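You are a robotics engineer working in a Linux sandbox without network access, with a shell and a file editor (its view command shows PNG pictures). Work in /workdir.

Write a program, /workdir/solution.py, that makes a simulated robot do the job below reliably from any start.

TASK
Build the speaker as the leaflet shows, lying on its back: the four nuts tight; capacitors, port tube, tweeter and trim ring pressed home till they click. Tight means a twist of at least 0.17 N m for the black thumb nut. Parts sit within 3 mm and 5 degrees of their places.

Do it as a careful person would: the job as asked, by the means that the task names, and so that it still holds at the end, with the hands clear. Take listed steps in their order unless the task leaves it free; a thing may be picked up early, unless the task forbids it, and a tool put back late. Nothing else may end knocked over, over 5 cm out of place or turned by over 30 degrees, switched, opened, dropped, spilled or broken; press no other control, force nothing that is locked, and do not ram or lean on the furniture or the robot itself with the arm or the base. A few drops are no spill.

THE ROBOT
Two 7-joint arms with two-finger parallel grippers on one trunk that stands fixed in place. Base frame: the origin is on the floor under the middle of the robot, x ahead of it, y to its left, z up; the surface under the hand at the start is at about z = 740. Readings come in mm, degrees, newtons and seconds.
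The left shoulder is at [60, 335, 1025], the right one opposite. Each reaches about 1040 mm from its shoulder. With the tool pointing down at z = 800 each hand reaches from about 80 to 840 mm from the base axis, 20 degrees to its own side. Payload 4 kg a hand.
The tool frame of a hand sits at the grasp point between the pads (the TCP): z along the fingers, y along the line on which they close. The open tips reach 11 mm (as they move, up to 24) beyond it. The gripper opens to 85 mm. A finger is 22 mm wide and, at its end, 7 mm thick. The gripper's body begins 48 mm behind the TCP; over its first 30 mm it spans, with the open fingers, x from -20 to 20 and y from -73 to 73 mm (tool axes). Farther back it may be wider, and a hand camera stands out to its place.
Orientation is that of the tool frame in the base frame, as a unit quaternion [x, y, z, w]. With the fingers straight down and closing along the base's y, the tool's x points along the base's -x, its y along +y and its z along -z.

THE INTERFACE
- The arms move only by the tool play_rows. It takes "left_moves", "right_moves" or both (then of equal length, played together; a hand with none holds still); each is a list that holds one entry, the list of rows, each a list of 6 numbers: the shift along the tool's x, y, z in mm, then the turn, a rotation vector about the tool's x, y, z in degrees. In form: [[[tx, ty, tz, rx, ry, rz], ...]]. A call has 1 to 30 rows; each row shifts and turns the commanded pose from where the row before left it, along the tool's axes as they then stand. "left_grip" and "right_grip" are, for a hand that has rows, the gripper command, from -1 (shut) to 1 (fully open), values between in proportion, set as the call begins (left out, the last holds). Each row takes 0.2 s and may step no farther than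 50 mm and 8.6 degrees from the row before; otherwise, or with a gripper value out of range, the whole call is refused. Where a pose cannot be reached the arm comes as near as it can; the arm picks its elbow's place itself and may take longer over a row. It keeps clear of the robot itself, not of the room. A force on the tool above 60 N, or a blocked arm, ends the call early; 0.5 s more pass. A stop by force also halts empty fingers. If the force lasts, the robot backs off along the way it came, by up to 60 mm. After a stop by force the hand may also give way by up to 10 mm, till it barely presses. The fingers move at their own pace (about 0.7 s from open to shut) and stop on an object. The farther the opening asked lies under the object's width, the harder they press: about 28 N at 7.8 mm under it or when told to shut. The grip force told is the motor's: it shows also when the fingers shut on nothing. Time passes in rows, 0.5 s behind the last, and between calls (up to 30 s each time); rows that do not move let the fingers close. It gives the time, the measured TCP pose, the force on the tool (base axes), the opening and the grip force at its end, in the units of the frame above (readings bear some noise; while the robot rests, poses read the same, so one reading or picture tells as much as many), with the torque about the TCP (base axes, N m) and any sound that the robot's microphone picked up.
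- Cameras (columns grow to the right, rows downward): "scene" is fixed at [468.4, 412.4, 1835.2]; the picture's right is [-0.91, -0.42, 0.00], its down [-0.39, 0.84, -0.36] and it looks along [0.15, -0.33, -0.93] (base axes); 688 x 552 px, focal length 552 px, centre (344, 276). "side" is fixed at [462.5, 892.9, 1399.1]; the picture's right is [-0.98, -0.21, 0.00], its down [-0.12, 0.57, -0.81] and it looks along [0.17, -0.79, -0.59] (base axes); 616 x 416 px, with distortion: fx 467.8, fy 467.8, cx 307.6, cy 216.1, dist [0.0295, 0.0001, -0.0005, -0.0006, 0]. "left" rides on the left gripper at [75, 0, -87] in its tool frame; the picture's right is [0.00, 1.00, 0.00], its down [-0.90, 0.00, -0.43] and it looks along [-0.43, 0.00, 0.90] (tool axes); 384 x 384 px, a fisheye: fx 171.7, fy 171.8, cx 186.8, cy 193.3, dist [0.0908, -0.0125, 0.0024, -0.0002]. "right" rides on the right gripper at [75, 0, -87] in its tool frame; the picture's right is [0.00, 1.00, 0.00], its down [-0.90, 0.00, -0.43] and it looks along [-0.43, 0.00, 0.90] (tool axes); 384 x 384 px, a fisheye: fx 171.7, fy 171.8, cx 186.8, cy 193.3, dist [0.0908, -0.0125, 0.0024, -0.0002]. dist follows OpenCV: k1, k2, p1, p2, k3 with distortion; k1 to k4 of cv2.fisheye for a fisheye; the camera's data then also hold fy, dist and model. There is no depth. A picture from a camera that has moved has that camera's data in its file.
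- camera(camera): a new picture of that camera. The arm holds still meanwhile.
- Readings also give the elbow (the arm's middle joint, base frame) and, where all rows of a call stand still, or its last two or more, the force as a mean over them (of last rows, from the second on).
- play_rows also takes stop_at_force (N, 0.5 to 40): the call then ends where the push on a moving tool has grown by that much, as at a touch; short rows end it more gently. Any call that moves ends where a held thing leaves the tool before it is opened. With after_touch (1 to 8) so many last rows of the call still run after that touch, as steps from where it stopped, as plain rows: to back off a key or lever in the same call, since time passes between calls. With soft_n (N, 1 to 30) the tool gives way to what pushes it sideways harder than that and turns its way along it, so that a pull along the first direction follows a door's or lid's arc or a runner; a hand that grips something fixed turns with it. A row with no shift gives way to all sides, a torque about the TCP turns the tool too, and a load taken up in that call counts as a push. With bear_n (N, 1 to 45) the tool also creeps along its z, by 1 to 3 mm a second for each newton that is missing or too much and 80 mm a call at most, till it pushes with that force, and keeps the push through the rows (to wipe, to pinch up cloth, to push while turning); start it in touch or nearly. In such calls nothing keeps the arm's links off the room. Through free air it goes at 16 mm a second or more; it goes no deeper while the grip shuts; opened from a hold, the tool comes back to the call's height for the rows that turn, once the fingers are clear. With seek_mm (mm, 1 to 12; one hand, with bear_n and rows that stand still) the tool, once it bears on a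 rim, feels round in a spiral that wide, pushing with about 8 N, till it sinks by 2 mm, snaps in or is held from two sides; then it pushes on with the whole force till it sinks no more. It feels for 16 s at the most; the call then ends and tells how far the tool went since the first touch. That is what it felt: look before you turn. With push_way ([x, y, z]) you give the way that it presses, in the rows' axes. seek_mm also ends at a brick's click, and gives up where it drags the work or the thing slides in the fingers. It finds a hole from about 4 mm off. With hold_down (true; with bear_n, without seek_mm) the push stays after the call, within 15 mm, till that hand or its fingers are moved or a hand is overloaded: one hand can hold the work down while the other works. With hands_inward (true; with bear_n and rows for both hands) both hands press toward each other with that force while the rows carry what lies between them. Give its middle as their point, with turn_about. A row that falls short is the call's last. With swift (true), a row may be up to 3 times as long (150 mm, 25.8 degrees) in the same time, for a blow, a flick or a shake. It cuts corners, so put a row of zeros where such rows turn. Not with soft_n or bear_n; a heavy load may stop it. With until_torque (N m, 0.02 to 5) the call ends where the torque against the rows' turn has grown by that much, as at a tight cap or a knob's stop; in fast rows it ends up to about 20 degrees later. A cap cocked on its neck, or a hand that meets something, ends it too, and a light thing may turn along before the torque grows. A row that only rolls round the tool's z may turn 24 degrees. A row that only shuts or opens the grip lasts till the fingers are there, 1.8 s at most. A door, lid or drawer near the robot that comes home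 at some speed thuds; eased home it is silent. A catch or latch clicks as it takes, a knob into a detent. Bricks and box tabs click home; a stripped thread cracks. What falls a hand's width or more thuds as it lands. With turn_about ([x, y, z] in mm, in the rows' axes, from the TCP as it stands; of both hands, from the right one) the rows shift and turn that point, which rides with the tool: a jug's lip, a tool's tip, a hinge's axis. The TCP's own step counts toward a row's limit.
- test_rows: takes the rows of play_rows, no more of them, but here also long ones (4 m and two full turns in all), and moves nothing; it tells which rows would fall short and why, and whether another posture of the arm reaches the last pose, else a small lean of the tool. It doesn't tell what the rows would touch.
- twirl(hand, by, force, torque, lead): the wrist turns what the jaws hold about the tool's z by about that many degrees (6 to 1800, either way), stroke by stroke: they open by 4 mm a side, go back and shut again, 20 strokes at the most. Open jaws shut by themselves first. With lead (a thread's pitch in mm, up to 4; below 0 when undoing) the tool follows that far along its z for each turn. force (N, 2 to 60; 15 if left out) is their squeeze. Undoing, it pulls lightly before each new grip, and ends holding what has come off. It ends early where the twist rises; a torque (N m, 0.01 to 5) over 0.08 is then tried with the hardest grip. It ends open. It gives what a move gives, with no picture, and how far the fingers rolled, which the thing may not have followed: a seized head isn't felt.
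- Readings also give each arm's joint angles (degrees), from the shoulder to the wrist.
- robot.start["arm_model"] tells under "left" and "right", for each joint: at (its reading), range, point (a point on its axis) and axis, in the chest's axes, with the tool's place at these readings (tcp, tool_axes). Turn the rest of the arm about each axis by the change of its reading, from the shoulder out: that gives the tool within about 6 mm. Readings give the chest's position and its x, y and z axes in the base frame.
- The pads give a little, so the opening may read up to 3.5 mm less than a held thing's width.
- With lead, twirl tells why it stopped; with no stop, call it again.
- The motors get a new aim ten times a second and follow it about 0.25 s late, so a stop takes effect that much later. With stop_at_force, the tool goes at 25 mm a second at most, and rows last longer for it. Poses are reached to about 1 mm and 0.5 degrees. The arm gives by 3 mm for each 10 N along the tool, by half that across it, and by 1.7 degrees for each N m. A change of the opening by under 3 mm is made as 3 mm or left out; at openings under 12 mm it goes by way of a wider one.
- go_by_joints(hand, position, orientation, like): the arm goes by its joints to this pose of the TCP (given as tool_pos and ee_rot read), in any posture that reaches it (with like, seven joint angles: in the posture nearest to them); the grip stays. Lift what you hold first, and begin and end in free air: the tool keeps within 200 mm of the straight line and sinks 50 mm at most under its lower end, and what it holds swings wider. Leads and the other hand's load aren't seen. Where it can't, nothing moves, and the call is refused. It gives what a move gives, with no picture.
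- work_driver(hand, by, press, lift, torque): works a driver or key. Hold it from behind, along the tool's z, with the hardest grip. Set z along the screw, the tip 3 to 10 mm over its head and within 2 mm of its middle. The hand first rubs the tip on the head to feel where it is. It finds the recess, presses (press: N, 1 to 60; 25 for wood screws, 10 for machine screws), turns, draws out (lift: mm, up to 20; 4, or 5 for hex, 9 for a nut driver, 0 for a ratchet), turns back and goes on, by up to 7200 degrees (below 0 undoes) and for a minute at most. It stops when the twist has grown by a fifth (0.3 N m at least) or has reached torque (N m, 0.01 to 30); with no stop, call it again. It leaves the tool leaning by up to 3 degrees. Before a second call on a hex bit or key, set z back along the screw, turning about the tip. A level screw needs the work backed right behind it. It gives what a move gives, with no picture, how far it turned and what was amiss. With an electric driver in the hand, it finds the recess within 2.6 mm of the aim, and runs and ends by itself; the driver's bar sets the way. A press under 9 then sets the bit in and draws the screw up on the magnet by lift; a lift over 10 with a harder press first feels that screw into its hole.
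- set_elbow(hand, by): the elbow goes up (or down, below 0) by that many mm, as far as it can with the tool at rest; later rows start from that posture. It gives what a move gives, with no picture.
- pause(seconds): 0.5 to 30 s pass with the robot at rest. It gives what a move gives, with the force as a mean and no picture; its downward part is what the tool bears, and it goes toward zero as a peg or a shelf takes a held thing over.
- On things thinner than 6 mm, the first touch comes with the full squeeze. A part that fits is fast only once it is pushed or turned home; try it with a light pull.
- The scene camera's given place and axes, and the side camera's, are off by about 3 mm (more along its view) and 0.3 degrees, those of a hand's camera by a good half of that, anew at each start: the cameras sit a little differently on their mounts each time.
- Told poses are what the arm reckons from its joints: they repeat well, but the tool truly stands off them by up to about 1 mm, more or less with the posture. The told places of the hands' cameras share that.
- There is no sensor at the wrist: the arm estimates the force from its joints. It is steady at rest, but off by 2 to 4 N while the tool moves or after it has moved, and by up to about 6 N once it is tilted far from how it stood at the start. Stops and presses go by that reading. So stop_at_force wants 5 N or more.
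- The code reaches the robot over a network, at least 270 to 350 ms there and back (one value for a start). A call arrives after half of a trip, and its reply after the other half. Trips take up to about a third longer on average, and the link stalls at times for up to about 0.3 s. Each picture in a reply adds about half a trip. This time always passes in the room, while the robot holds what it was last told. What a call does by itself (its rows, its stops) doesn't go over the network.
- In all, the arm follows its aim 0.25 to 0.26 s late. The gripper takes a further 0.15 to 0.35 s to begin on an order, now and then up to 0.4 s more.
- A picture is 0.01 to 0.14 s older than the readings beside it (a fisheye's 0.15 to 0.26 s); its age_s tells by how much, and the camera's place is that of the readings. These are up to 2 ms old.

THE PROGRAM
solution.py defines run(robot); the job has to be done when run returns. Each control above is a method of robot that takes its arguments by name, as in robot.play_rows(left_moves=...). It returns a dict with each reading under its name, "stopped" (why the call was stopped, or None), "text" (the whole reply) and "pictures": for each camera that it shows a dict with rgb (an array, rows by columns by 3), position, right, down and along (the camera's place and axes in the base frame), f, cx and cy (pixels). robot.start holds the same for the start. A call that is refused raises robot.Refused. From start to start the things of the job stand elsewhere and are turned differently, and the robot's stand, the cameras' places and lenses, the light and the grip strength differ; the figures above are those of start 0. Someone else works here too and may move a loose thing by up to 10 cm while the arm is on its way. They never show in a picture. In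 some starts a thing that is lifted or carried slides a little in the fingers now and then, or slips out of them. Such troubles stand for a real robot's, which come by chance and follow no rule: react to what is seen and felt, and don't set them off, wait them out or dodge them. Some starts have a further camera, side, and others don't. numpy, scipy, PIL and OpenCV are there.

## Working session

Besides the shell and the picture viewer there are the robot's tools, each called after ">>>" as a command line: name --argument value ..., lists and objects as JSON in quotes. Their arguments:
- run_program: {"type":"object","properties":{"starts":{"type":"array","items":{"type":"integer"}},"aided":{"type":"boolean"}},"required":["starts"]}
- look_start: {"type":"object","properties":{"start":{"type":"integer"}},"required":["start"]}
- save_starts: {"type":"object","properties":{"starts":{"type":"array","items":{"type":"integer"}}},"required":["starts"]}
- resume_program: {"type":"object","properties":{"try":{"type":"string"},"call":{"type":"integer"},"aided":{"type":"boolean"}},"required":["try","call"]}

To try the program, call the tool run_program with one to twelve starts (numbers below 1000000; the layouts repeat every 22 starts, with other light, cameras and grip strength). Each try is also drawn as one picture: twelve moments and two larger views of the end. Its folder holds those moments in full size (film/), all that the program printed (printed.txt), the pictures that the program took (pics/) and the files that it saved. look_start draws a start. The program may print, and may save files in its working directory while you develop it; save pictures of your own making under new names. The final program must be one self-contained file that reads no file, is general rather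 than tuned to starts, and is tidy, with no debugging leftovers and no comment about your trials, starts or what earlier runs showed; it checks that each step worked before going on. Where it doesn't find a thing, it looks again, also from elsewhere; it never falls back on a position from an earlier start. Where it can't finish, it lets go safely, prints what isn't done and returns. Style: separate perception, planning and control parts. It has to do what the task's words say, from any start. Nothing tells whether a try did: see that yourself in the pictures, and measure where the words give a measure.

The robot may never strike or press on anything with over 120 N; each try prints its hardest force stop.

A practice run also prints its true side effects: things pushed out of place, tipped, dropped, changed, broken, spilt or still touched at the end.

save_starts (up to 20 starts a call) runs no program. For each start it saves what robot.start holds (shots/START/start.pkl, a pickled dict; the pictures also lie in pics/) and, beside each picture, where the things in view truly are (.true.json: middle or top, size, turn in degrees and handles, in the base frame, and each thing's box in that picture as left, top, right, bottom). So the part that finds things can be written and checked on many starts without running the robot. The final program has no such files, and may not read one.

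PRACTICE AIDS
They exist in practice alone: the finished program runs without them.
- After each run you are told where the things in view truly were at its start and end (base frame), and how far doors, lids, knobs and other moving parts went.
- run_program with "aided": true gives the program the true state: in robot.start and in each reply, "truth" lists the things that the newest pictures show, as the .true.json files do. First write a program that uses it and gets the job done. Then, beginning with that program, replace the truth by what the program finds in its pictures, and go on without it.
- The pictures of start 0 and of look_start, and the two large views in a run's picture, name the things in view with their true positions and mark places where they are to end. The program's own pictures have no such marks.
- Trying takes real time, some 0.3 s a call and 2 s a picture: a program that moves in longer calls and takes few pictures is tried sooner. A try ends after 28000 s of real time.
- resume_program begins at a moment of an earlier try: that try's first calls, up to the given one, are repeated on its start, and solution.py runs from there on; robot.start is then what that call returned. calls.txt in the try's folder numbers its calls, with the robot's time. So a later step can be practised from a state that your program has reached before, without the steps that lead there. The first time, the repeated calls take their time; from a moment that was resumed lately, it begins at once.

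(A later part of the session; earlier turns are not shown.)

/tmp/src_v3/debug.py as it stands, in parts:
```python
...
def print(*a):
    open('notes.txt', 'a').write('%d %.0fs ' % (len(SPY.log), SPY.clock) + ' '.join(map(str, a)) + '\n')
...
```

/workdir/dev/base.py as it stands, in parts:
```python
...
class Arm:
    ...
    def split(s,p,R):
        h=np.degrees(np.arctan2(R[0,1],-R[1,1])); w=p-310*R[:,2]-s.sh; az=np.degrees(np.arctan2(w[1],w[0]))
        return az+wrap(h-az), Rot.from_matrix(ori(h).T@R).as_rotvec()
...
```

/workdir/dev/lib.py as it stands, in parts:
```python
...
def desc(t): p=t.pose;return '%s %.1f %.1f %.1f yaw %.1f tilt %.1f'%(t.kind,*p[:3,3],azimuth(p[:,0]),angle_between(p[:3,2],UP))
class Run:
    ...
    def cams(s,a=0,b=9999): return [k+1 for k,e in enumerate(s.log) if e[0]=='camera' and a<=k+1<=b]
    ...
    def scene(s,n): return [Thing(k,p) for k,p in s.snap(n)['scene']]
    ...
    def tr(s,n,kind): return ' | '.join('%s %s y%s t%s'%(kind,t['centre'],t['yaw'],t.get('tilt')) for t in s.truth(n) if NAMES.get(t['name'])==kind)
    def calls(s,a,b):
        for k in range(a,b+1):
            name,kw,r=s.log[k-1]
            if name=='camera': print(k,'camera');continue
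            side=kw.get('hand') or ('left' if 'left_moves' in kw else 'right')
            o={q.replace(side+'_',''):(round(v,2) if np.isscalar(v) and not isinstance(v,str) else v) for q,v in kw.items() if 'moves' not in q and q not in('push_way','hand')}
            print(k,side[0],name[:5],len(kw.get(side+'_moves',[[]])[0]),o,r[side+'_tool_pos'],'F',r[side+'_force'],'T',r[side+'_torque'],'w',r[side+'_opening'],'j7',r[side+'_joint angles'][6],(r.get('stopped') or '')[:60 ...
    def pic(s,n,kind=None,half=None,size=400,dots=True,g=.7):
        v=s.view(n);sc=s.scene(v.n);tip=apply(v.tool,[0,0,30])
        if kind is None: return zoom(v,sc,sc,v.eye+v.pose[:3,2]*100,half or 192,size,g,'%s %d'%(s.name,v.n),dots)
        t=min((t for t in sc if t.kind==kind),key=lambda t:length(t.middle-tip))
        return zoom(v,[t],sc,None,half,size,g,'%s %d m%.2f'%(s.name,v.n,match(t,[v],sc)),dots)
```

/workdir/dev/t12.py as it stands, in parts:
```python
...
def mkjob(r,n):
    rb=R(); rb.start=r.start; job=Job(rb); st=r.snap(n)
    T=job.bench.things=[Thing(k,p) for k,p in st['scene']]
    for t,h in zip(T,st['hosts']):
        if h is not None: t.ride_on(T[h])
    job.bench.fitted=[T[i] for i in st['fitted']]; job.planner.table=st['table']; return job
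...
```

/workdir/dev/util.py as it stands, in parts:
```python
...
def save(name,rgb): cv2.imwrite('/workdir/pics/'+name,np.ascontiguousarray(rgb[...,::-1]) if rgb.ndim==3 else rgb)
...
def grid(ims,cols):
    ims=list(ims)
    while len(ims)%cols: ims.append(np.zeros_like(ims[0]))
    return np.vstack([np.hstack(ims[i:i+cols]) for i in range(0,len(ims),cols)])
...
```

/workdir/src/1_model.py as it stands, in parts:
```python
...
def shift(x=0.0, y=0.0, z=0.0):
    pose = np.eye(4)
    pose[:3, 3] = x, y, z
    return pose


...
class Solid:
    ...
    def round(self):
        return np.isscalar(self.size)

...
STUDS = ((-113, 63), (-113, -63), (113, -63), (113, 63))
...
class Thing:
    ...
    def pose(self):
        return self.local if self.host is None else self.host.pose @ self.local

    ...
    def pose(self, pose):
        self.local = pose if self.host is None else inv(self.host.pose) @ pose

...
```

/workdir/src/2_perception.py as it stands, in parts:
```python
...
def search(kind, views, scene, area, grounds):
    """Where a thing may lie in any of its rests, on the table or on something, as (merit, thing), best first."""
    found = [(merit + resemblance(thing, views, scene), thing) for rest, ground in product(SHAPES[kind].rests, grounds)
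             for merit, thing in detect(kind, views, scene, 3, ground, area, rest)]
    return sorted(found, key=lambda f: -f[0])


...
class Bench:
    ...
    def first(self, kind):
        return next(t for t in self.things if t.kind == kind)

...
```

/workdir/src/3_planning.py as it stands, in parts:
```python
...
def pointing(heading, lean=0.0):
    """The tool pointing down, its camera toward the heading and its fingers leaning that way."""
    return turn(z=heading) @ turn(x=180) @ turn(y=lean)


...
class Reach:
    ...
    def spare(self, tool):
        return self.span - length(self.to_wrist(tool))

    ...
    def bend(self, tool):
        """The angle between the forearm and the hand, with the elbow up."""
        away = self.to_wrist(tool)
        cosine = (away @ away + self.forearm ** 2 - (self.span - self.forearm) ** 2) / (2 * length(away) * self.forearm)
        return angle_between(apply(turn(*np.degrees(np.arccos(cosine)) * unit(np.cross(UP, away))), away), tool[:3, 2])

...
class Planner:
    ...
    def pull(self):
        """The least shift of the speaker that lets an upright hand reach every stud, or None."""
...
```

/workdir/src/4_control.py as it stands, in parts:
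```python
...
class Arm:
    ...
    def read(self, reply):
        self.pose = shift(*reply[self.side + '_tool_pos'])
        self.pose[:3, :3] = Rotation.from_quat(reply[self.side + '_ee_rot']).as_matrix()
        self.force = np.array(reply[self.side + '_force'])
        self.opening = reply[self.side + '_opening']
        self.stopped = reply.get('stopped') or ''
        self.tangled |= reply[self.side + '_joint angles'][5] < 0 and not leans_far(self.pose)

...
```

>>> run_program --starts '[56,57,58,59,60,61,62,63,64,65]' --aided true

```text
start 56: the program ran to its end; ended at 4186 s after 1330 calls; force stops 0; side effects: none; picture: runs/022_start56/film.png
truly, at the start (base frame, mm): speaker cabinet middle [655.0, 55.0, 787.0], turned -88.0 degrees; crossover board middle [677.0, -167.0, 750.0], turned -76.0 degrees; copper coil middle [660.0, -315.0, 748.0], turned -116.0 degrees; damping pad middle [593.0, -141.0, 752.0], turned -88.0 degrees; damping pad middle [601.0, -299.0, 752.0], turned -80.0 degrees; cross brace middle [622.0, -414.0, 755.0], turned -97.0 degrees; dowel middle [540.0, -124.0, 759.0], turned -95.0 degrees; dowel middle [537.0, -164.0, 759.0], turned -95.0 degrees; dowel middle [533.0, -204.0, 759.0], turned -95.0 degrees; dowel middle [530.0, -243.0, 759.0], turned -95.0 degrees; speaker baffle middle [648.0, 400.0, 760.0], turned -94.0 degrees; woofer middle [827.0, 156.0, 773.0], turned -88.0 degrees; yellow capacitor middle [750.0, -250.0, 752.0], turned -103.0 degrees; yellow capacitor middle [692.0, -360.0, 752.0], turned -100.0 degrees; black thumb nut middle [529.0, 429.0, 747.0], turned -104.0 degrees; black thumb nut middle [526.0, 383.0, 747.0], turned -90.0 degrees
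truly, at the end (base frame, mm): speaker cabinet middle [636.0, 61.0, 787.0], turned -89.0 degrees; crossover board middle [638.0, 1.0, 763.0], turned -90.0 degrees; copper coil middle [637.0, 23.0, 764.0], turned -45.0 degrees; damping pad middle [591.0, 34.0, 766.0], turned -94.0 degrees; damping pad middle [662.0, 116.0, 761.0], turned 91.0 degrees; cross brace middle [636.0, 59.0, 797.0], turned -89.0 degrees; dowel middle [598.0, -13.0, 764.0], turned -75.0 degrees; dowel middle [552.0, -41.0, 744.0], turned -6.0 degrees; dowel middle [709.0, 13.0, 810.0], turned -43.0 degrees; dowel middle [565.0, 10.0, 810.0], turned 167.0 degrees; speaker baffle middle [636.0, 61.0, 821.0], turned -88.0 degrees; woofer middle [634.0, 117.0, 815.0], turned -63.0 degrees; yellow capacitor middle [660.0, -7.0, 768.0], turned -103.0 degrees; yellow capacitor middle [617.0, -7.0, 770.0], turned -55.0 degrees; black thumb nut middle [696.0, 176.0, 840.0], turned 138.0 degrees; black thumb nut middle [570.0, 173.0, 840.0], turned -119.0 degrees

start 57: the program did not end by itself; ended at 1176 s after 470 calls; force stops 0; side effects: none; picture: runs/022_start57/film.png
truly, at the start (base frame, mm): speaker cabinet middle [615.0, 44.0, 787.0], turned -103.0 degrees; crossover board middle [729.0, -192.0, 750.0], turned -92.0 degrees; copper coil middle [658.0, -297.0, 748.0], turned -113.0 degrees; damping pad middle [628.0, -175.0, 752.0], turned -90.0 degrees; damping pad middle [595.0, -277.0, 752.0], turned -88.0 degrees; cross brace middle [660.0, -403.0, 755.0], turned -94.0 degrees; dowel middle [529.0, -158.0, 759.0], turned -83.0 degrees; dowel middle [534.0, -197.0, 759.0], turned -83.0 degrees; dowel middle [539.0, -237.0, 759.0], turned -83.0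 degrees; dowel middle [543.0, -277.0, 759.0], turned -83.0 degrees; speaker baffle middle [642.0, 352.0, 760.0], turned -94.0 degrees; woofer middle [805.0, 207.0, 773.0], turned -96.0 degrees; yellow capacitor middle [783.0, -322.0, 752.0], turned -59.0 degrees; yellow capacitor middle [793.0, -284.0, 752.0], turned -96.0 degrees; black thumb nut middle [526.0, 440.0, 747.0], turned -90.0 degrees; black thumb nut middle [525.0, 386.0, 747.0], turned -90.0 degrees
truly, at the end (base frame, mm): speaker cabinet middle [615.0, 44.0, 787.0], turned -103.0 degrees; crossover board middle [603.0, -15.0, 763.0], turned -102.0 degrees; copper coil middle [607.0, 7.0, 764.0], turned -41.0 degrees; damping pad middle [602.0, 104.0, 761.0], turned 77.0 degrees; damping pad middle [653.0, 92.0, 761.0], turned 77.0 degrees; cross brace middle [614.0, 41.0, 795.0], turned -103.0 degrees; dowel middle [702.0, 101.0, 810.0], turned 121.0 degrees; dowel middle [554.0, -94.0, 744.0], turned -152.0 degrees; dowel middle [538.0, -236.0, 759.0], turned -83.0 degrees; dowel middle [543.0, -276.0, 759.0], turned -83.0 degrees; speaker baffle middle [642.0, 352.0, 760.0], turned -94.0 degrees; woofer middle [805.0, 207.0, 773.0], turned -96.0 degrees; yellow capacitor middle [580.0, -18.0, 768.0], turned -163.0 degrees; yellow capacitor middle [623.0, -27.0, 768.0], turned 178.0 degrees; black thumb nut middle [526.0, 440.0, 747.0], turned -90.0 degrees; black thumb nut middle [525.0, 386.0, 747.0], turned -90.0 degrees

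start 58: the program ran to its end; ended at 3375 s after 1019 calls; force stops 0; side effects: none; picture: runs/022_start58/film.png
truly, at the start (base frame, mm): speaker cabinet middle [644.0, 65.0, 787.0], turned -83.0 degrees; crossover board middle [684.0, -160.0, 750.0], turned -76.0 degrees; copper coil middle [669.0, -296.0, 748.0], turned -69.0 degrees; damping pad middle [596.0, -156.0, 752.0], turned -91.0 degrees; damping pad middle [594.0, -268.0, 752.0], turned -87.0 degrees; cross brace middle [591.0, -357.0, 755.0], turned -107.0 degrees; dowel middle [530.0, -235.0, 759.0], turned -90.0 degrees; dowel middle [530.0, -275.0, 759.0], turned -90.0 degrees; speaker baffle middle [650.0, 354.0, 760.0], turned -88.0 degrees; woofer middle [827.0, 225.0, 773.0], turned -117.0 degrees; yellow capacitor middle [762.0, -285.0, 752.0], turned -104.0 degrees; yellow capacitor middle [712.0, -395.0, 752.0], turned -91.0 degrees; black thumb nut middle [522.0, 427.0, 747.0], turned -103.0 degrees; black thumb nut middle [524.0, 371.0, 747.0], turned -86.0 degrees; black thumb nut middle [536.0, 318.0, 747.0], turned -98.0 degrees; black thumb nut middle [536.0, 253.0, 747.0], turned -89.0 degrees
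truly, at the end (base frame, mm): speaker cabinet middle [646.0, 66.0, 787.0], turned -82.0 degrees; crossover board middle [656.0, 7.0, 763.0], turned -81.0 degrees; copper coil middle [652.0, 28.0, 764.0], turned -8.0 degrees; damping pad middle [612.0, 117.0, 761.0], turned -82.0 degrees; damping pad middle [665.0, 124.0, 761.0], turned -82.0 degrees; cross brace middle [646.0, 63.0, 795.0], turned -82.0 degrees; dowel middle [707.0, 151.0, 810.0], turned -37.0 degrees; dowel middle [564.0, 130.0, 810.0], turned -52.0 degrees; dowel middle [725.0, 27.0, 810.0], turned -38.0 degrees; dowel middle [581.0, 6.0, 810.0], turned -53.0 degrees; speaker baffle middle [646.0, 288.0, 798.0], turned -85.0 degrees; woofer middle [827.0, 225.0, 773.0], turned -117.0 degrees; yellow capacitor middle [679.0, 3.0, 768.0], turned 160.0 degrees; yellow capacitor middle [636.0, -5.0, 768.0], turned -132.0 degrees; black thumb nut middle [522.0, 427.0, 747.0], turned -103.0 degrees; black thumb nut middle [524.0, 371.0, 747.0], turned -86.0 degrees

start 59: the program ran to its end; ended at 2256 s after 740 calls; force stops 0; side effects: none; picture: runs/022_start59/film.png
truly, at the start (base frame, mm): speaker cabinet middle [642.0, 60.0, 787.0], turned -86.0 degrees; crossover board middle [687.0, -144.0, 750.0], turned -94.0 degrees; copper coil middle [656.0, -310.0, 748.0], turned -95.0 degrees; damping pad middle [603.0, -173.0, 752.0], turned -94.0 degrees; damping pad middle [594.0, -300.0, 752.0], turned -96.0 degrees; cross brace middle [632.0, -402.0, 755.0], turned -61.0 degrees; dowel middle [538.0, -128.0, 759.0], turned -97.0 degrees; dowel middle [533.0, -168.0, 759.0], turned -97.0 degrees; dowel middle [529.0, -208.0, 759.0], turned -97.0 degrees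; dowel middle [524.0, -247.0, 759.0], turned -97.0 degrees; speaker baffle middle [641.0, 360.0, 760.0], turned -89.0 degrees; woofer middle [848.0, 249.0, 773.0], turned -101.0 degrees; yellow capacitor middle [679.0, -248.0, 752.0], turned -105.0 degrees; yellow capacitor middle [748.0, -344.0, 752.0], turned -83.0 degrees; black thumb nut middle [524.0, 472.0, 747.0], turned -77.0 degrees; black thumb nut middle [528.0, 399.0, 747.0], turned -85.0 degrees
truly, at the end (base frame, mm): speaker cabinet middle [626.0, 66.0, 787.0], turned -86.0 degrees; crossover board middle [630.0, 6.0, 763.0], turned -88.0 degrees; copper coil middle [630.0, 27.0, 764.0], turned -1.0 degrees; damping pad middle [582.0, 35.0, 768.0], turned -91.0 degrees; damping pad middle [650.0, 123.0, 761.0], turned -87.0 degrees; cross brace middle [626.0, 63.0, 797.0], turned -86.0 degrees; dowel middle [694.0, 145.0, 810.0], turned -69.0 degrees; dowel middle [549.0, 136.0, 810.0], turned -40.0 degrees; dowel middle [702.0, 21.0, 810.0], turned -49.0 degrees; dowel middle [557.0, 12.0, 810.0], turned -134.0 degrees; speaker baffle middle [627.0, 66.0, 821.0], turned -86.0 degrees; woofer middle [623.0, 122.0, 815.0], turned -127.0 degrees; yellow capacitor middle [653.0, -1.0, 768.0], turned -130.0 degrees; yellow capacitor middle [609.0, -3.0, 768.0], turned -133.0 degrees; black thumb nut middle [682.0, 183.0, 840.0], turned -27.0 degrees; black thumb nut middle [556.0, 175.0, 840.0], turned -162.0 degrees

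start 60: the program ran to its end; ended at 2316 s after 742 calls; force stops 0; side effects: none; picture: runs/022_start60/film.png
truly, at the start (base frame, mm): speaker cabinet middle [656.0, 73.0, 787.0], turned -90.0 degrees; crossover board middle [706.0, -160.0, 750.0], turned -90.0 degrees; copper coil middle [695.0, -250.0, 748.0], turned -78.0 degrees; damping pad middle [608.0, -130.0, 752.0], turned -95.0 degrees; damping pad middle [599.0, -276.0, 752.0], turned -70.0 degrees; cross brace middle [601.0, -406.0, 755.0], turned -104.0 degrees; dowel middle [524.0, -147.0, 759.0], turned -89.0 degrees; dowel middle [524.0, -187.0, 759.0], turned -89.0 degrees; dowel middle [525.0, -227.0, 759.0], turned -89.0 degrees; dowel middle [526.0, -267.0, 759.0], turned -89.0 degrees; speaker baffle middle [659.0, 359.0, 760.0], turned -93.0 degrees; woofer middle [823.0, 197.0, 773.0], turned -100.0 degrees; yellow capacitor middle [720.0, -310.0, 752.0], turned -79.0 degrees; yellow capacitor middle [789.0, -293.0, 752.0], turned -98.0 degrees; black thumb nut middle [524.0, 453.0, 747.0], turned -81.0 degrees; black thumb nut middle [519.0, 381.0, 747.0], turned -92.0 degrees
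truly, at the end (base frame, mm): speaker cabinet middle [633.0, 67.0, 787.0], turned -88.0 degrees; crossover board middle [636.0, 7.0, 763.0], turned -87.0 degrees; copper coil middle [635.0, 29.0, 764.0], turned -13.0 degrees; damping pad middle [603.0, 122.0, 761.0], turned -87.0 degrees; damping pad middle [657.0, 123.0, 761.0], turned 92.0 degrees; cross brace middle [633.0, 64.0, 795.0], turned -88.0 degrees; dowel middle [562.0, 14.0, 810.0], turned 165.0 degrees; speaker baffle middle [631.0, 67.0, 821.0], turned -88.0 degrees; woofer middle [752.0, 119.0, 783.0], turned -110.0 degrees; yellow capacitor middle [658.0, 0.0, 768.0], turned -96.0 degrees; yellow capacitor middle [614.0, -2.0, 768.0], turned -97.0 degrees; black thumb nut middle [691.0, 182.0, 840.0], turned -162.0 degrees; black thumb nut middle [565.0, 177.0, 840.0], turned -172.0 degrees; black thumb nut middle [574.0, -48.0, 840.0], turned 143.0 degrees; black thumb nut middle [700.0, -44.0, 840.0], turned -89.0 degrees; trim ring middle [827.0, -118.0, 746.0], turned -98.0 degrees

start 61: the program ran to its end; ended at 1957 s after 739 calls; force stops 0; side effects: none; picture: runs/022_start61/film.png
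truly, at the start (base frame, mm): speaker cabinet middle [615.0, 53.0, 787.0], turned -102.0 degrees; crossover board middle [668.0, -187.0, 750.0], turned -94.0 degrees; copper coil middle [647.0, -309.0, 748.0], turned -88.0 degrees; damping pad middle [595.0, -160.0, 752.0], turned -87.0 degrees; damping pad middle [595.0, -270.0, 752.0], turned -92.0 degrees; cross brace middle [626.0, -356.0, 755.0], turned -89.0 degrees; dowel middle [543.0, -180.0, 759.0], turned -97.0 degrees; dowel middle [538.0, -220.0, 759.0], turned -97.0 degrees; dowel middle [533.0, -260.0, 759.0], turned -97.0 degrees; dowel middle [529.0, -300.0, 759.0], turned -97.0 degrees; speaker baffle middle [652.0, 371.0, 760.0], turned -90.0 degrees; woofer middle [823.0, 266.0, 773.0], turned -120.0 degrees; yellow capacitor middle [779.0, -282.0, 752.0], turned -50.0 degrees; yellow capacitor middle [658.0, -395.0, 752.0], turned -82.0 degrees; black thumb nut middle [532.0, 468.0, 747.0], turned -72.0 degrees; black thumb nut middle [539.0, 387.0, 747.0], turned -111.0 degrees
truly, at the end (base frame, mm): speaker cabinet middle [613.0, 54.0, 787.0], turned -101.0 degrees; crossover board middle [603.0, -5.0, 763.0], turned -100.0 degrees; copper coil middle [607.0, 16.0, 764.0], turned 20.0 degrees; damping pad middle [597.0, 113.0, 761.0], turned -101.0 degrees; damping pad middle [650.0, 102.0, 761.0], turned -101.0 degrees; cross brace middle [612.0, 51.0, 795.0], turned -101.0 degrees; dowel middle [629.0, -101.0, 744.0], turned -17.0 degrees; dowel middle [556.0, 141.0, 810.0], turned -57.0 degrees; dowel middle [675.0, -9.0, 810.0], turned -159.0 degrees; dowel middle [533.0, 19.0, 810.0], turned -70.0 degrees; speaker baffle middle [612.0, 54.0, 821.0], turned -101.0 degrees;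 woofer middle [624.0, 107.0, 815.0], turned -146.0 degrees; yellow capacitor middle [580.0, -9.0, 768.0], turned 28.0 degrees; black thumb nut middle [697.0, 153.0, 840.0], turned -25.0 degrees; black thumb nut middle [573.0, 177.0, 840.0], turned 154.0 degrees; black thumb nut middle [530.0, -45.0, 840.0], turned -75.0 degrees

start 62: the program ran to its end; ended at 1674 s after 572 calls; force stops 0; side effects: none; picture: runs/022_start62/film.png
truly, at the start (base frame, mm): speaker cabinet middle [641.0, 62.0, 787.0], turned -79.0 degrees; crossover board middle [697.0, -180.0, 750.0], turned -94.0 degrees; copper coil middle [647.0, -269.0, 748.0], turned -77.0 degrees; damping pad middle [605.0, -171.0, 752.0], turned -71.0 degrees; damping pad middle [595.0, -270.0, 752.0], turned -92.0 degrees; cross brace middle [610.0, -366.0, 755.0], turned -93.0 degrees; dowel middle [535.0, -163.0, 759.0], turned -90.0 degrees; dowel middle [535.0, -203.0, 759.0], turned -90.0 degrees; dowel middle [536.0, -243.0, 759.0], turned -90.0 degrees; dowel middle [536.0, -283.0, 759.0], turned -90.0 degrees; speaker baffle middle [652.0, 378.0, 760.0], turned -90.0 degrees; woofer middle [820.0, 221.0, 773.0], turned -82.0 degrees; yellow capacitor middle [776.0, -331.0, 752.0], turned -74.0 degrees; yellow capacitor middle [648.0, -411.0, 752.0], turned -58.0 degrees; black thumb nut middle [533.0, 444.0, 747.0], turned -100.0 degrees; black thumb nut middle [531.0, 391.0, 747.0], turned -83.0 degrees
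truly, at the end (base frame, mm): speaker cabinet middle [641.0, 62.0, 787.0], turned -79.0 degrees; crossover board middle [654.0, 3.0, 763.0], turned -77.0 degrees; copper coil middle [650.0, 25.0, 764.0], turned 28.0 degrees; damping pad middle [604.0, 111.0, 761.0], turned -79.0 degrees; damping pad middle [656.0, 121.0, 761.0], turned -79.0 degrees; cross brace middle [642.0, 59.0, 795.0], turned -79.0 degrees; dowel middle [697.0, 149.0, 810.0], turned -34.0 degrees; dowel middle [555.0, 122.0, 810.0], turned 146.0 degrees; dowel middle [722.0, 27.0, 810.0], turned -121.0 degrees; dowel middle [580.0, -1.0, 810.0], turned -65.0 degrees; speaker baffle middle [650.0, 328.0, 785.0], turned -87.0 degrees; woofer middle [820.0, 221.0, 773.0], turned -82.0 degrees; yellow capacitor middle [678.0, 0.0, 768.0], turned -78.0 degrees; yellow capacitor middle [635.0, -9.0, 768.0], turned 59.0 degrees; black thumb nut middle [533.0, 444.0, 747.0], turned -100.0 degrees; black thumb nut middle [531.0, 391.0, 747.0], turned -83.0 degrees

start 63: the program ran to its end; ended at 4887 s after 1302 calls; force stops 0; side effects: none; picture: runs/022_start63/film.png
truly, at the start (base frame, mm): speaker cabinet middle [648.0, 44.0, 787.0], turned -93.0 degrees; crossover board middle [669.0, -177.0, 750.0], turned -87.0 degrees; copper coil middle [649.0, -285.0, 748.0], turned -101.0 degrees; damping pad middle [588.0, -154.0, 752.0], turned -86.0 degrees; damping pad middle [594.0, -276.0, 752.0], turned -91.0 degrees; cross brace middle [695.0, -408.0, 755.0], turned -89.0 degrees; dowel middle [538.0, -144.0, 759.0], turned -91.0 degrees; dowel middle [537.0, -184.0, 759.0], turned -91.0 degrees; dowel middle [537.0, -224.0, 759.0], turned -91.0 degrees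; dowel middle [536.0, -264.0, 759.0], turned -91.0 degrees; speaker baffle middle [642.0, 382.0, 760.0], turned -87.0 degrees; woofer middle [849.0, 218.0, 773.0], turned -77.0 degrees; yellow capacitor middle [792.0, -277.0, 752.0], turned -75.0 degrees; yellow capacitor middle [757.0, -323.0, 752.0], turned -95.0 degrees; black thumb nut middle [526.0, 436.0, 747.0], turned -93.0 degrees; black thumb nut middle [522.0, 383.0, 747.0], turned -103.0 degrees
truly, at the end (base frame, mm): speaker cabinet middle [649.0, 45.0, 787.0], turned -91.0 degrees; crossover board middle [650.0, -15.0, 763.0], turned -90.0 degrees; copper coil middle [650.0, 7.0, 764.0], turned 45.0 degrees; damping pad middle [623.0, 101.0, 761.0], turned -91.0 degrees; damping pad middle [623.0, -140.0, 752.0], turned -86.0 degrees; cross brace middle [650.0, 42.0, 795.0], turned -91.0 degrees; dowel middle [723.0, 119.0, 810.0], turned -45.0 degrees; dowel middle [578.0, 121.0, 810.0], turned -46.0 degrees; speaker baffle middle [649.0, 45.0, 821.0], turned -90.0 degrees; woofer middle [649.0, 101.0, 815.0], turned -55.0 degrees; yellow capacitor middle [672.0, -23.0, 768.0], turned -94.0 degrees; yellow capacitor middle [652.0, -109.0, 748.0], turned 24.0 degrees; black thumb nut middle [714.0, 157.0, 840.0], turned 177.0 degrees; black thumb nut middle [588.0, 159.0, 840.0], turned -121.0 degrees; black thumb nut middle [755.0, 365.0, 747.0], turned 60.0 degrees; black thumb nut middle [584.0, -67.0, 840.0], turned -180.0 degrees

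start 64: the program ran to its end; ended at 2240 s after 865 calls; force stops 0; side effects: none; picture: runs/022_start64/film.png
truly, at the start (base frame, mm): speaker cabinet middle [654.0, 27.0, 787.0], turned -88.0 degrees; crossover board middle [710.0, -180.0, 750.0], turned -115.0 degrees; copper coil middle [673.0, -273.0, 748.0], turned -78.0 degrees; damping pad middle [598.0, -172.0, 752.0], turned -74.0 degrees; damping pad middle [614.0, -268.0, 752.0], turned -90.0 degrees; cross brace middle [594.0, -397.0, 755.0], turned -60.0 degrees; dowel middle [537.0, -150.0, 759.0], turned -92.0 degrees; dowel middle [536.0, -190.0, 759.0], turned -92.0 degrees; dowel middle [534.0, -230.0, 759.0], turned -92.0 degrees; dowel middle [533.0, -270.0, 759.0], turned -92.0 degrees; speaker baffle middle [656.0, 350.0, 760.0], turned -94.0 degrees; woofer middle [821.0, 286.0, 773.0], turned -91.0 degrees; yellow capacitor middle [733.0, -306.0, 752.0], turned -80.0 degrees; yellow capacitor middle [780.0, -297.0, 752.0], turned -86.0 degrees; black thumb nut middle [522.0, 459.0, 747.0], turned -80.0 degrees; black thumb nut middle [531.0, 391.0, 747.0], turned -75.0 degrees
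truly, at the end (base frame, mm): speaker cabinet middle [643.0, 25.0, 787.0], turned -87.0 degrees; crossover board middle [648.0, -35.0, 763.0], turned -85.0 degrees; copper coil middle [647.0, -12.0, 764.0], turned 2.0 degrees; damping pad middle [613.0, 77.0, 761.0], turned 94.0 degrees; damping pad middle [667.0, 82.0, 761.0], turned -87.0 degrees; cross brace middle [644.0, 22.0, 795.0], turned -86.0 degrees; dowel middle [567.0, 95.0, 810.0], turned -42.0 degrees; dowel middle [719.0, -20.0, 810.0], turned -44.0 degrees; speaker baffle middle [643.0, 25.0, 821.0], turned -86.0 degrees; woofer middle [639.0, 80.0, 815.0], turned -117.0 degrees; yellow capacitor middle [671.0, -41.0, 768.0], turned -74.0 degrees; yellow capacitor middle [627.0, -45.0, 768.0], turned -50.0 degrees; black thumb nut middle [700.0, 142.0, 840.0], turned -162.0 degrees; black thumb nut middle [574.0, 134.0, 840.0], turned -167.0 degrees; black thumb nut middle [587.0, -92.0, 840.0], turned 168.0 degrees; black thumb nut middle [713.0, -84.0, 840.0], turned -11.0 degrees

start 65: the program ran to its end; ended at 2736 s after 815 calls; force stops 0; side effects: none; picture: runs/022_start65/film.png
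truly, at the start (base frame, mm): speaker cabinet middle [638.0, 37.0, 787.0], turned -98.0 degrees; crossover board middle [673.0, -168.0, 750.0], turned -93.0 degrees; copper coil middle [686.0, -262.0, 748.0], turned -77.0 degrees; damping pad middle [593.0, -173.0, 752.0], turned -90.0 degrees; damping pad middle [608.0, -276.0, 752.0], turned -87.0 degrees; cross brace middle [612.0, -372.0, 755.0], turned -102.0 degrees; dowel middle [539.0, -167.0, 759.0], turned -88.0 degrees; dowel middle [540.0, -207.0, 759.0], turned -88.0 degrees; dowel middle [541.0, -247.0, 759.0], turned -88.0 degrees; dowel middle [542.0, -287.0, 759.0], turned -88.0 degrees; speaker baffle middle [644.0, 340.0, 760.0], turned -85.0 degrees; woofer middle [841.0, 273.0, 773.0], turned -83.0 degrees; yellow capacitor middle [763.0, -244.0, 752.0], turned -95.0 degrees; yellow capacitor middle [738.0, -340.0, 752.0], turned -106.0 degrees; black thumb nut middle [526.0, 440.0, 747.0], turned -90.0 degrees; black thumb nut middle [526.0, 383.0, 747.0], turned -90.0 degrees
truly, at the end (base frame, mm): speaker cabinet middle [638.0, 37.0, 787.0], turned -98.0 degrees; crossover board middle [631.0, -22.0, 763.0], turned -97.0 degrees; copper coil middle [634.0, 0.0, 764.0], turned -9.0 degrees; damping pad middle [619.0, 95.0, 761.0], turned -98.0 degrees; damping pad middle [672.0, 88.0, 761.0], turned 82.0 degrees; cross brace middle [638.0, 34.0, 795.0], turned -97.0 degrees; dowel middle [720.0, 102.0, 810.0], turned 11.0 degrees; dowel middle [576.0, 121.0, 810.0], turned -49.0 degrees; dowel middle [703.0, -22.0, 810.0], turned -143.0 degrees; dowel middle [560.0, -2.0, 810.0], turned -74.0 degrees; speaker baffle middle [643.0, 261.0, 799.0], turned -89.0 degrees; woofer middle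 [841.0, 273.0, 773.0], turned -83.0 degrees; yellow capacitor middle [652.0, -33.0, 768.0], turned -58.0 degrees; yellow capacitor middle [609.0, -28.0, 768.0], turned 55.0 degrees; black thumb nut middle [526.0, 440.0, 747.0], turned -90.0 degrees; black thumb nut middle [526.0, 383.0, 747.0], turned -90.0 degrees
```

```bash
cd /workdir; cat > dev/drops.py <<'E'
import sys,glob,re
SH=[('is not where it should be','LOST'),('no hand can take the','NOHAND'),('the fingers met something over the','MET'),('cannot be found','NOTFOUND'),('where it lies',''),('SETBACK ',''),('the ','')]
for d in sorted(glob.glob('/workdir/runs/%s*'%sys.argv[1])):
    txt=open(d+'/notes.txt').read(); ok=[]
    print('==',d[-11:],txt.strip().split('\n')[-1][:80])
    for blk in re.split(r'(?=^\d+ \d+s STEP)',txt,flags=re.M):
        L=blk.strip().split('\n')
        if 'SETBACK' not in blk and 'CRASH' not in blk: continue
        kind=L[0].split()[-1]; nb=blk.count('SETBACK')
        if nb==1 and 'FAILED' not in blk and 'CRASH' not in blk: ok.append(kind+str(blk.count('relay'))); continue
        out=[];last=None
        for l in L[1:]:
            if not re.search('DROP|SETBACK|found|TRUE|relay|FAILED|missed|CRASH|Error|slid',l): continue
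            n,_,s=l.split(None,2) if l[0].isdigit() else ('','',l)
            for a,b in SH: s=s.replace(a,b)
            s=re.sub(r' was .*','',s); s=re.sub(r'\.0|\.(?=[ \]])|[\[\]\(\),]','',s.replace(kind,'')); s=' '.join(s.split())
            if s!=last: out.append((n+':' if s[:4]!='TRUE' else '')+s)
            last=s
        s=' '.join(out); W=int(sys.argv[2]) if sys.argv[2:] else 420
        print(' *',kind,'FAILED' if 'FAILED' in blk else 'ok',s[:W])
    print('  easy:',*ok)
E
python3 dev/drops.py 022; tail -3 runs/022_start57/printed.txt
```

```text
== 022_start56 1330 4186s END real 6300 cpu 977
 * capacitor ok 49:LOST 64:found 734 -302 752 0 TRUE 734 -302 752 0 70:DROP 698 -113 839 71:LOST 86:found 688 -63 827 0 TRUE 688 -63 827 0
 * pad FAILED 132:DROP 610 -17 868 133:LOST 166:found 618 24 777 25 TRUE 618 24 776 37 171:MET 177:missed 14.7 178:LOST 211:found 610 14 781 86 TRUE 617 26 776 46 211:NOHAND 213:FAILED NOHAND
 * dowel FAILED 282:DROP 585 -62 871 283:LOST 365:found 721 130 800 4 TRUE 615 -18 764 0 365:relay 0 left 805 340 740 12 10 370:missed 15.7 371:LOST 405:found 724 127 810 0 TRUE 615 -18 764 0 405:relay 0 left 755 265 740 0 0 411:missed 15 412:LOST TRUE 613 -16 764 0 495:NOTFOUND 528:found 722 131 800 2 TRUE 613 -16 764 0 528:relay 0 left 755 265 740 0 0 534:missed 15 535:LOST TRUE 612 -16 764 0 618:NOTFOUND 618:FAILED NOTFOUND
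 * dowel FAILED 625:DROP 544 -105 819 626:LOST TRUE 558 -41 744 90 708:NOTFOUND TRUE 558 -41 744 90 792:NOTFOUND TRUE 558 -41 744 90 875:NOTFOUND TRUE 558 -41 744 90 957:NOTFOUND 990:found 709 39 821 29 TRUE 612 -16 764 0 996:missed 0 997:LOST 997:FAILED LOST
 * woofer ok 1224:DROP 694 128 895 1225:LOST 1240:found 639 117 848 40 TRUE 641 118 847 39 1240:relay 1 right 630 -385 740 19 -20 1261:LOST 1276:found 627 -280 774 0 TRUE 628 -279 773 0
 * ring ok 1294:has shifted in fingers 1320:slid 0.1 0.47 -1.2 -5.7 -3 -9 2 -0.1
  easy: brace0 dowel0 nut0 tweeter0
== 022_start57 462 1144s   guess 0.73 [831.  47. 755.] 0
 * dowel ok 320:DROP 539 -114 837 321:LOST TRUE 554 -94 744 90 404:NOTFOUND
  easy: capacitor2 coil0 pad0 dowel1
== 022_start58 1019 3375s END real 4912 cpu 827
 * capacitor ok 77:DROP 704 -98 838 78:LOST 93:found 660 -86 748 90 TRUE 661 -86 748 90 93:relay pad 0 left 805 90 740 14 14 104:relay 1 right 761 -250 748 70 70 120:relay 1 right 580 -160 740 60 -30 130:LOST TRUE 589 -162 960 30 133:right arm fell short 150:found 574 -169 748 90 TRUE 574 -168 748 90 150:relay 1 right 715 -329 748 0 0 160:relay 1 right 680 -335 740 50 -40 190:found 680 -336 752 0 TRUE 680 -336 752 0
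 * coil ok 284:DROP 659 -144 795 285:LOST 300:found 657 -99 748 0 TRUE 657 -99 748 0 306:LOST 321:found 644 -105 748 0 TRUE 644 -104 748 0
 * pad ok 363:DROP 621 -116 847 364:LOST 379:found 632 -86 777 90 TRUE 633 -86 777 90 379:relay 1 right 730 -285 765 -40 50 389:LOST 403:found 647 -165 752 0 TRUE 648 -165 752 0
 * dowel ok 461:DROP 543 -64 819 462:LOST 496:found 565 133 811 8 TRUE 707 150 810 0 496:relay 0 left 630 -160 740 7 10 501:missed 18.1 502:LOST 536:found 552 -26 744 90 TRUE 551 -25 744 90 536:relay 1 right 643 -168 744 60 60 551:relay 1 right 630 -260 740 -40 50
 * baffle FAILED 607:DROP 649 295 861 608:LOST TRUE 646 288 798 22 690:NOTFOUND TRUE 646 288 798 22 772:NOTFOUND TRUE 646 288 798 22 854:NOTFOUND TRUE 646 288 798 22 936:NOTFOUND TRUE 646 288 798 22 1018:NOTFOUND 1018:FAILED NOTFOUND 1018:Stopped: NOTFOUND Not fitted: nut nut nut nut tweeter port woofer ring
  easy: board0 capacitor2
== 022_start59 740 2256s END real 3789 cpu 451
 * pad FAILED 195:DROP 608 -21 866 196:LOST 230:found 604 29 774 22 TRUE 604 28 774 55 237:MET 248:relay 0 left 805 65 740 24 22 252:MET 257:FAILED MET
 * brace ok 287:DROP 632 -367 800 288:LOST 321:found 634 -309 755 0 TRUE 634 -309 755 0 338:LOST 354:found 640 59 803 6 TRUE 640 59 803 5
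  easy: capacitor0 capacitor2 coil0 dowel0 nut0 nut2 nut2 tweeter0
== 022_start60 742 2316s END real 3519 cpu 408
 * woofer FAILED 560:LOST 575:found 801 107 774 0 TRUE 800 107 773 0 581:DROP 779 109 867 582:LOST 597:found 763 119 807 156 TRUE 752 118 783 25 597:relay 2 right 655 -255 766 46 -48 605:missed 0 606:LOST 642:found 764 119 808 155 TRUE 752 118 783 25 642:relay 2 right 645 -161 766 45 -48 649:missed 0 650:LOST 686:found 764 119 808 155 TRUE 752 118 783 25 686:relay 2 right 655 -255 766 45 -48 693:missed 0 694:LOST 730:found 763 119 80
  easy: board3 capacitor1 dowel1 nut1 tweeter2
== 022_start61 739 1957s END real 3980 cpu 776
 * dowel FAILED 190:DROP 572 -125 818 191:LOST 273:found 697 109 802 23 TRUE 630 -101 744 90 273:relay 0 right 855 90 740 18 40 278:MET 279:relay 0 right 655 -285 740 30 50 283:MET 284:relay 0 right 655 -185 740 40 60 289:missed 18.7 290:LOST 374:found 696 112 801 11 TRUE 630 -101 744 90 374:relay 0 left 780 40 740 27 20 379:missed 18 380:LOST 413:found 703 115 800 22 TRUE 630 -101 744 90 413:relay 0 left 805 140 740 -13 -20 420:mis
  easy: board0 coil0 nut0 nut1 nut3 tweeter0 ring0
== 022_start62 572 1674s END real 2690 cpu 315
 * dowel ok 287:DROP 547 -214 800 288:LOST 321:found 562 -157 744 90 TRUE 563 -157 744 90 321:relay 1 right 690 -310 744 0 0 325:MET 326:relay 1 right 622 -373 744 0 0 336:relay 1 right 630 -335 770 50 -40
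 * baffle FAILED 375:DROP 652 356 841 376:LOST 409:found 650 327 821 0 TRUE 651 356 841 0 416:missed 0 417:LOST 450:found 650 327 821 0 TRUE 650 320 786 16 454:LOST 487:found 650 325 803 5 TRUE 650 320 786 16 492:missed 0 493:LOST 526:found 649 334 806 5 TRUE 650 328 785 16 531:missed 0 532:LOST 565:found 649 333 804 6 TRUE 650 328 785 16 570:missed 0 571:LOST 571:FAILED LOST
  easy: coil0 dowel2
== 022_start63 1302 4886s END real 7852 cpu 2047
 * capacitor FAILED 64:DROP 700 -195 797 65:LOST 80:found 627 -119 748 90 TRUE 627 -120 748 90 80:relay 1 right 830 15 740 -20 70 86:MET 87:relay 1 right 755 -310 740 50 -40 93:MET 94:relay 1 right 755 -310 740 -30 60 100:MET 101:relay 1 right 705 -335 740 60 -30 108:MET 109:relay 1 right 755 -310 740 50 -40 113:MET 113:FAILED MET
 * pad ok 157:LOST 173:found 603 -184 752 0 TRUE 603 -184 752 0 179:DROP 605 -159 833 180:LOST 195:found 575 -124 757 90 TRUE 575 -124 757 90 195:relay 2 right 694 -291 777 40 -50 207:relay 1 right 705 -310 740 50 -40 230:slid 0.12 0.34 -0.6 -1.2 -1.2 -9.9 0.4 1.9 230:has shifted in fingers
 * pad FAILED 264:DROP 615 -182 811 265:LOST 298:found 606 103 791 90 TRUE 624 101 761 0 298:NOHAND 300:FAILED NOHAND
 * dowel FAILED 381:DROP 655 -85 850 382:LOST 415:found 721 -11 810 0 TRUE 690 -41 764 0 415:relay 0 right 730 -360 740 20 20 420:missed 14.8 421:LOST 454:found 722 -11 810 0 TRUE 691 -41 764 0 454:relay 0 right 680 -260 740 20 20 460:missed 14.8 461:LOST 495:found 723 -10 810 0 TRUE 692 -41 764 0 495:relay 0 left 730 215 740 20 20 500:missed 14.8 501:LOST 535:found 723 -11 810 0 TRUE 692 -41 764 0 535:relay 0 right 730 -310 740 20 
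 * nut FAILED 683:relay 0 left 555 290 740 0 0 693:relay 0 left 555 340 740 0 0 703:relay 0 left 755 365 740 0 0 763:NOHAND 764:relay 0 left 755 365 740 0 0 790:LOST 805:found 713 351 747 180 TRUE 718 155 840 0 805:relay 2 left 702 421 752 60 -30 819:relay 1 left 555 415 740 -20 70 833:relay 0 left 755 365 740 0 0 895:NOHAND 896:relay 0 left 755 365 740 0 0 976:NOHAND 977:relay 0 left 755 365 740 0 0 1055:LOST 1070:found 756 362 7
 * woofer ok 1212:DROP 789 180 885 1213:LOST 1228:found 787 146 808 156 TRUE 776 146 783 25 1228:relay 2 right 630 -305 766 47 -48 1236:missed 0 1237:LOST 1273:found 776 144 783 25 TRUE 775 145 783 25
  easy: coil0 brace0 baffle0 nut0 tweeter0
== 022_start64 865 2240s END real 3614 cpu 407
 * capacitor ok 64:DROP 762 -264 797 65:LOST 80:found 784 -265 748 90 TRUE 785 -267 748 90 80:relay 1 right 580 -335 740 60 -30 TRUE 583 -336 752 0 96:right arm fell short
 * dowel FAILED 211:DROP 618 -37 850 212:LOST TRUE 631 -23 771 0 296:NOTFOUND TRUE 631 -23 771 0 380:NOTFOUND TRUE 631 -23 771 0 464:NOTFOUND TRUE 631 -23 771 0 548:NOTFOUND TRUE 631 -23 771 0 631:NOTFOUND 631:FAILED NOTFOUND
 * nut ok 754:relay 0 left 555 215 740 0 0 764:relay 0 right 680 -160 740 10 10 769:MET 770:relay 0 right 680 -160 740 10 10 774:MET 775:relay 0 right 680 -160 740 10 10 779:MET 780:relay 0 right 680 -160 740 10 10
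  easy: pad0 baffle0
== 022_start65 815 2736s END real 4118 cpu 574
 * dowel ok 284:DROP 557 -141 809 285:LOST 319:found 590 -151 744 90 TRUE 589 -151 744 90 319:relay 1 right 605 -260 770 50 -40 336:right arm fell short
 * baffle FAILED 451:DROP 643 314 861 452:LOST TRUE 643 261 799 22 534:NOTFOUND 567:found 647 271 841 0 TRUE 643 261 799 22 571:LOST TRUE 643 261 799 22 651:NOTFOUND TRUE 643 261 799 22 733:NOTFOUND TRUE 643 261 799 22 814:NOTFOUND 814:FAILED NOTFOUND 814:Stopped: NOTFOUND Not fitted: nut nut nut nut tweeter port woofer ring
  easy: board0 capacitor2 pad0 brace0 dowel1
```

```bash
cd /workdir/dev; export OMP_NUM_THREADS=1; grep -E "pull|STEP 1[1-6]" ../runs/022_start63/notes.txt | tr '\n' ';'; cat > t31.py <<'E'
from t12 import *
r=Run('022_start63');job=mkjob(r,683);P=job.planner;b=job.bench
cab=b.first('cabinet');print(desc(cab),desc(b.work),P.pull())
for at in STUDS: print(at,[(round(a.reach.spare(cab.pose@shift(*at,150)@pointing(0)),1),round(a.reach.spare(cab.pose@shift(*at,112)@pointing(0)),1),round(a.reach.bend(cab.pose@shift(*at,150)@pointing(0)))) for a in job.arms])
print([desc(t) for t in b.things if t.kind in('nut','dowel','pad')])
del r
r=Run('022_start64');r.calls(765,785);print(r.tr(767,'nut'));print([desc(t) for t in r.scene(768) if t.kind in('nut',)])
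save('a.png',grid([r.pic(n,'nut',130,400) for n in r.cams(764,785)[:3]],3))
E
python3 t31.py
```

```text
594 1964s STEP 11 baffle;628 2066s STEP 12 nut;639 2095s STEP 13 nut;672 2185s STEP 14 nut;683 2211s STEP 15 nut;1152 4427s STEP 16 tweeter;cabinet 652.3 44.5 740.2 yaw -91.8 tilt 0.1 baffle 652.3 44.6 815.2 yaw -91.8 tilt 0.1 None/workdir/src/3_planning.py:112: RuntimeWarning: invalid value encountered in arccos
  return angle_between(apply(turn(*np.degrees(np.arccos(cosine)) * unit(np.cross(UP, away))), away), tool[:3, 2])
Traceback (most recent call last):
  File "/workdir/dev/t31.py", line 4, in <module>
    for at in STUDS: print(at,[(round(a.reach.spare(cab.pose@shift(*at,150)@pointing(0)),1),round(a.reach.spare(cab.pose@shift(*at,112)@pointing(0)),1),round(a.reach.bend(cab.pose@shift(*at,150)@pointing(0)))) for a in job.arms])
                                                                                                                                                        ~~~~~^^^^^^^^^^^^^^^^^^^^^^^^^^^^^^^^^^^^^^^^^^^^^^^^^^^
ValueError: cannot convert float NaN to integer
```

View /workdir/pics/a.png

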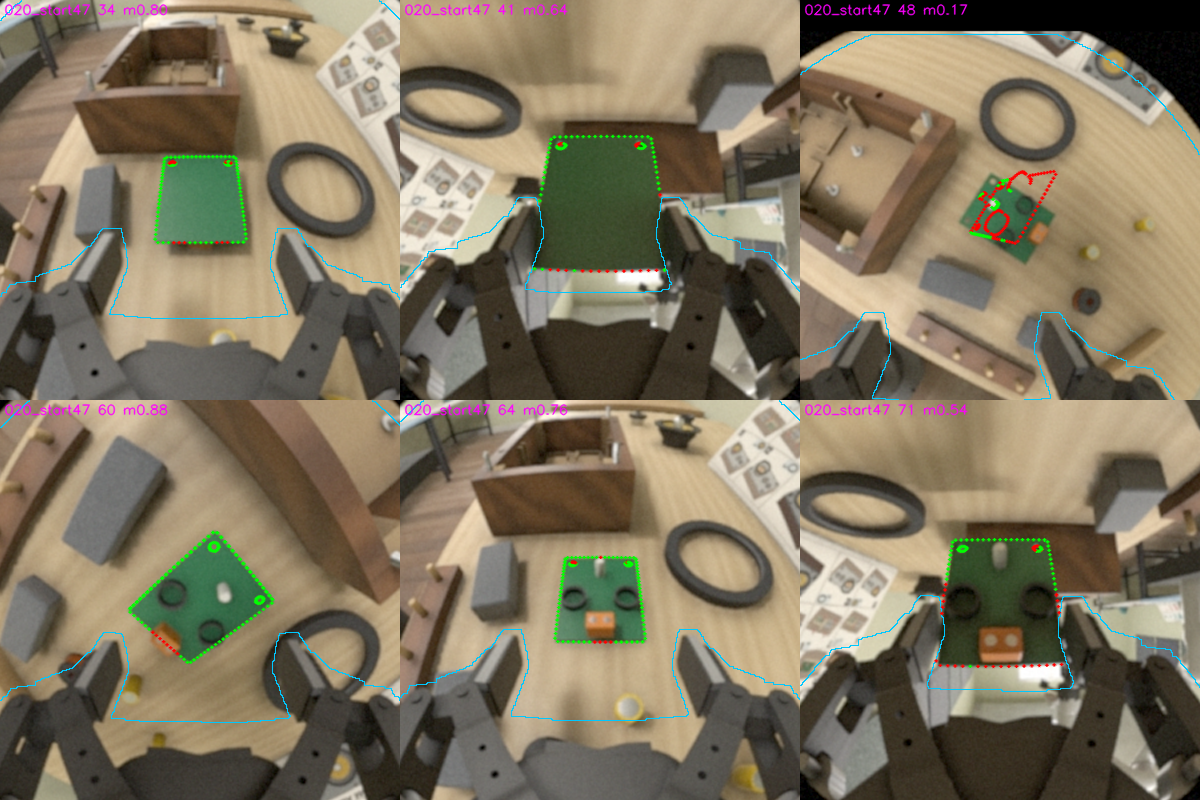

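```bash
cd /workdir/dev; export OMP_NUM_THREADS=1; sed -i 's/,round(a.reach.bend(cab.pose@shift(\*at,150)@pointing(0))))/)/' t31.py; python3 t31.py | cut -c1-700
```

```text
cabinet 652.3 44.5 740.2 yaw -91.8 tilt 0.1 baffle 652.3 44.6 815.2 yaw -91.8 tilt 0.1 None
(-113, 63) [(np.float64(30.8), np.float64(39.2)), (np.float64(-105.5), np.float64(-98.4))]
(-113, -63) [(np.float64(148.0), np.float64(158.1)), (np.float64(-13.4), np.float64(-5.4))]
(113, -63) [(np.float64(51.3), np.float64(60.0)), (np.float64(118.5), np.float64(128.2))]
(113, 63) [(np.float64(-51.6), np.float64(-44.1)), (np.float64(9.5), np.float64(17.8))]
['dowel 578.3 -3.1 795.3 yaw -91.8 tilt 0.1', 'dowel 714.0 -6.4 794.9 yaw -92.6 tilt 0.1', 'dowel 582.2 121.8 795.1 yaw -91.8 tilt 0.1', 'dowel 727.1 117.3 795.1 yaw -91.8 tilt 0.1', 'pad 618.8 101.9 791.1 yaw -93.5 tilt 90.0', 'pad 627.1 100.4 749.2 yaw -91.8 tilt 0.1', 'nut 592.9 159.6 827.1 yaw -91.8 tilt 0.1', 'nut 718.8 155.6 827.1 yaw -91.8 tilt 0.1', 'nut 585.8 -66.3 827.4 yaw -91.8 tilt 0.1', 'nut 538.3 217.6 740.0 yaw 0.0 tilt 0.0']
765 l play_ 11 {} [469.7, 440.3, 959.6] F [-1.0, 3.8, 0.6] T [-0.45, -0.29, 0.03] w 32.1 j7 0.9  
766 r play_ 20 {'grip': -0.15} [554.6, 190.2, 812.6] F [0.8, 0.7, 0.9] T [-0.36, -0.04, 0.23] w 36.3 j7 50.3  
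767 camera
768 r play_ 4 {} [553.2, 212.8, 784.9] F [0.5, 1.2, 0.6] T [-0.57, 0.06, 0.18] w 36.3 j7 48.7  
769 r play_ 5 {'stop_at_force': 7} [553.5, 212.6, 774.9] F [0.3, 0.3, 2.0] T [-0.36, 0.13, 0.23] w 36.3 j7 48.7 stopped in row 5 (right hand): the force on the tool changed 
770 r play_ 3 {} [554.1, 212.0, 819.2] F [-0.5, 0.9, -0.3] T [-0.47, -0.25, 0.3] w 36.3 j7 48.0  
771 r play_ 6 {'grip': -0.15} [553.3, 193.2, 813.5] F [0.6, 1.1, 0.4] T [-0.48, -0.05, 0.21] w 36.3 j7 49.5  
772 camera
773 r play_ 4 {} [553.7, 212.8, 785.8] F [0.7, 1.2, -0.3] T [-0.47, -0.01, 0.18] w 36.3 j7 48.3  
774 r play_ 5 {'stop_at_force': 7} [554.0, 213.4, 774.8] F [1.0, 0.9, 1.6] T [-0.18, -0.08, 0.3] w 36.3 j7 48.1 stopped in row 5 (right hand): the force on the tool changed 
775 r play_ 3 {} [553.7, 212.6, 819.4] F [0.9, 1.0, 0.2] T [-0.43, -0.22, 0.15] w 36.3 j7 47.6  
776 r play_ 6 {'grip': -0.15} [553.8, 192.6, 813.4] F [0.8, 1.1, 0.9] T [-0.29, 0.01, 0.27] w 36.3 j7 49.0  
777 camera
778 r play_ 4 {} [553.4, 212.5, 785.6] F [1.3, 1.0, 1.4] T [-0.35, 0.09, 0.25] w 36.3 j7 48.2  
779 r play_ 5 {'stop_at_force': 7} [553.5, 212.6, 774.9] F [0.1, 0.9, 1.4] T [-0.42, -0.13, 0.36] w 36.3 j7 47.9 stopped in row 5 (right hand): the force on the tool changed 
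780 r play_ 3 {} [553.9, 212.9, 820.4] F [0.5, 1.3, 0.6] T [-0.4, -0.08, 0.23] w 36.3 j7 47.2  
781 r play_ 17 {'grip': -0.15} [528.6, 217.2, 813.3] F [1.2, -0.1, 1.7] T [-0.03, 0.39, 0.23] w 36.3 j7 -46.7  
782 camera
783 r play_ 4 {} [549.8, 216.7, 784.7] F [0.3, 1.3, 0.8] T [-0.41, 0.05, 0.15] w 36.3 j7 -46.2  
784 r play_ 5 {'stop_at_force': 7} [550.2, 216.5, 766.6] F [-0.3, 0.5, 1.2] T [-0.24, -0.05, 0.33] w 36.3 j7 -46.6  
785 r play_ 1 {'grip': -1.0} [550.3, 216.6, 767.0] F [-0.3, 0.2, 0.8] T [-0.19, -0.06, 0.31] w 23.1 j7 -46.6  
nut [699.0, 143.0, 840.0] y-162.0 t0 | nut [574.0, 135.0, 840.0] y-165.0 t0
['nut 572.1 134.1 827.7 yaw -86.1 tilt 0.1', 'nut 697.8 142.7 827.7 yaw -86.1 tilt 0.1', 'nut 553.6 216.9 740.0 yaw 60.0 tilt 0.0', 'nut 587.5 -91.4 827.5 yaw -86.1 tilt 0.1']
```

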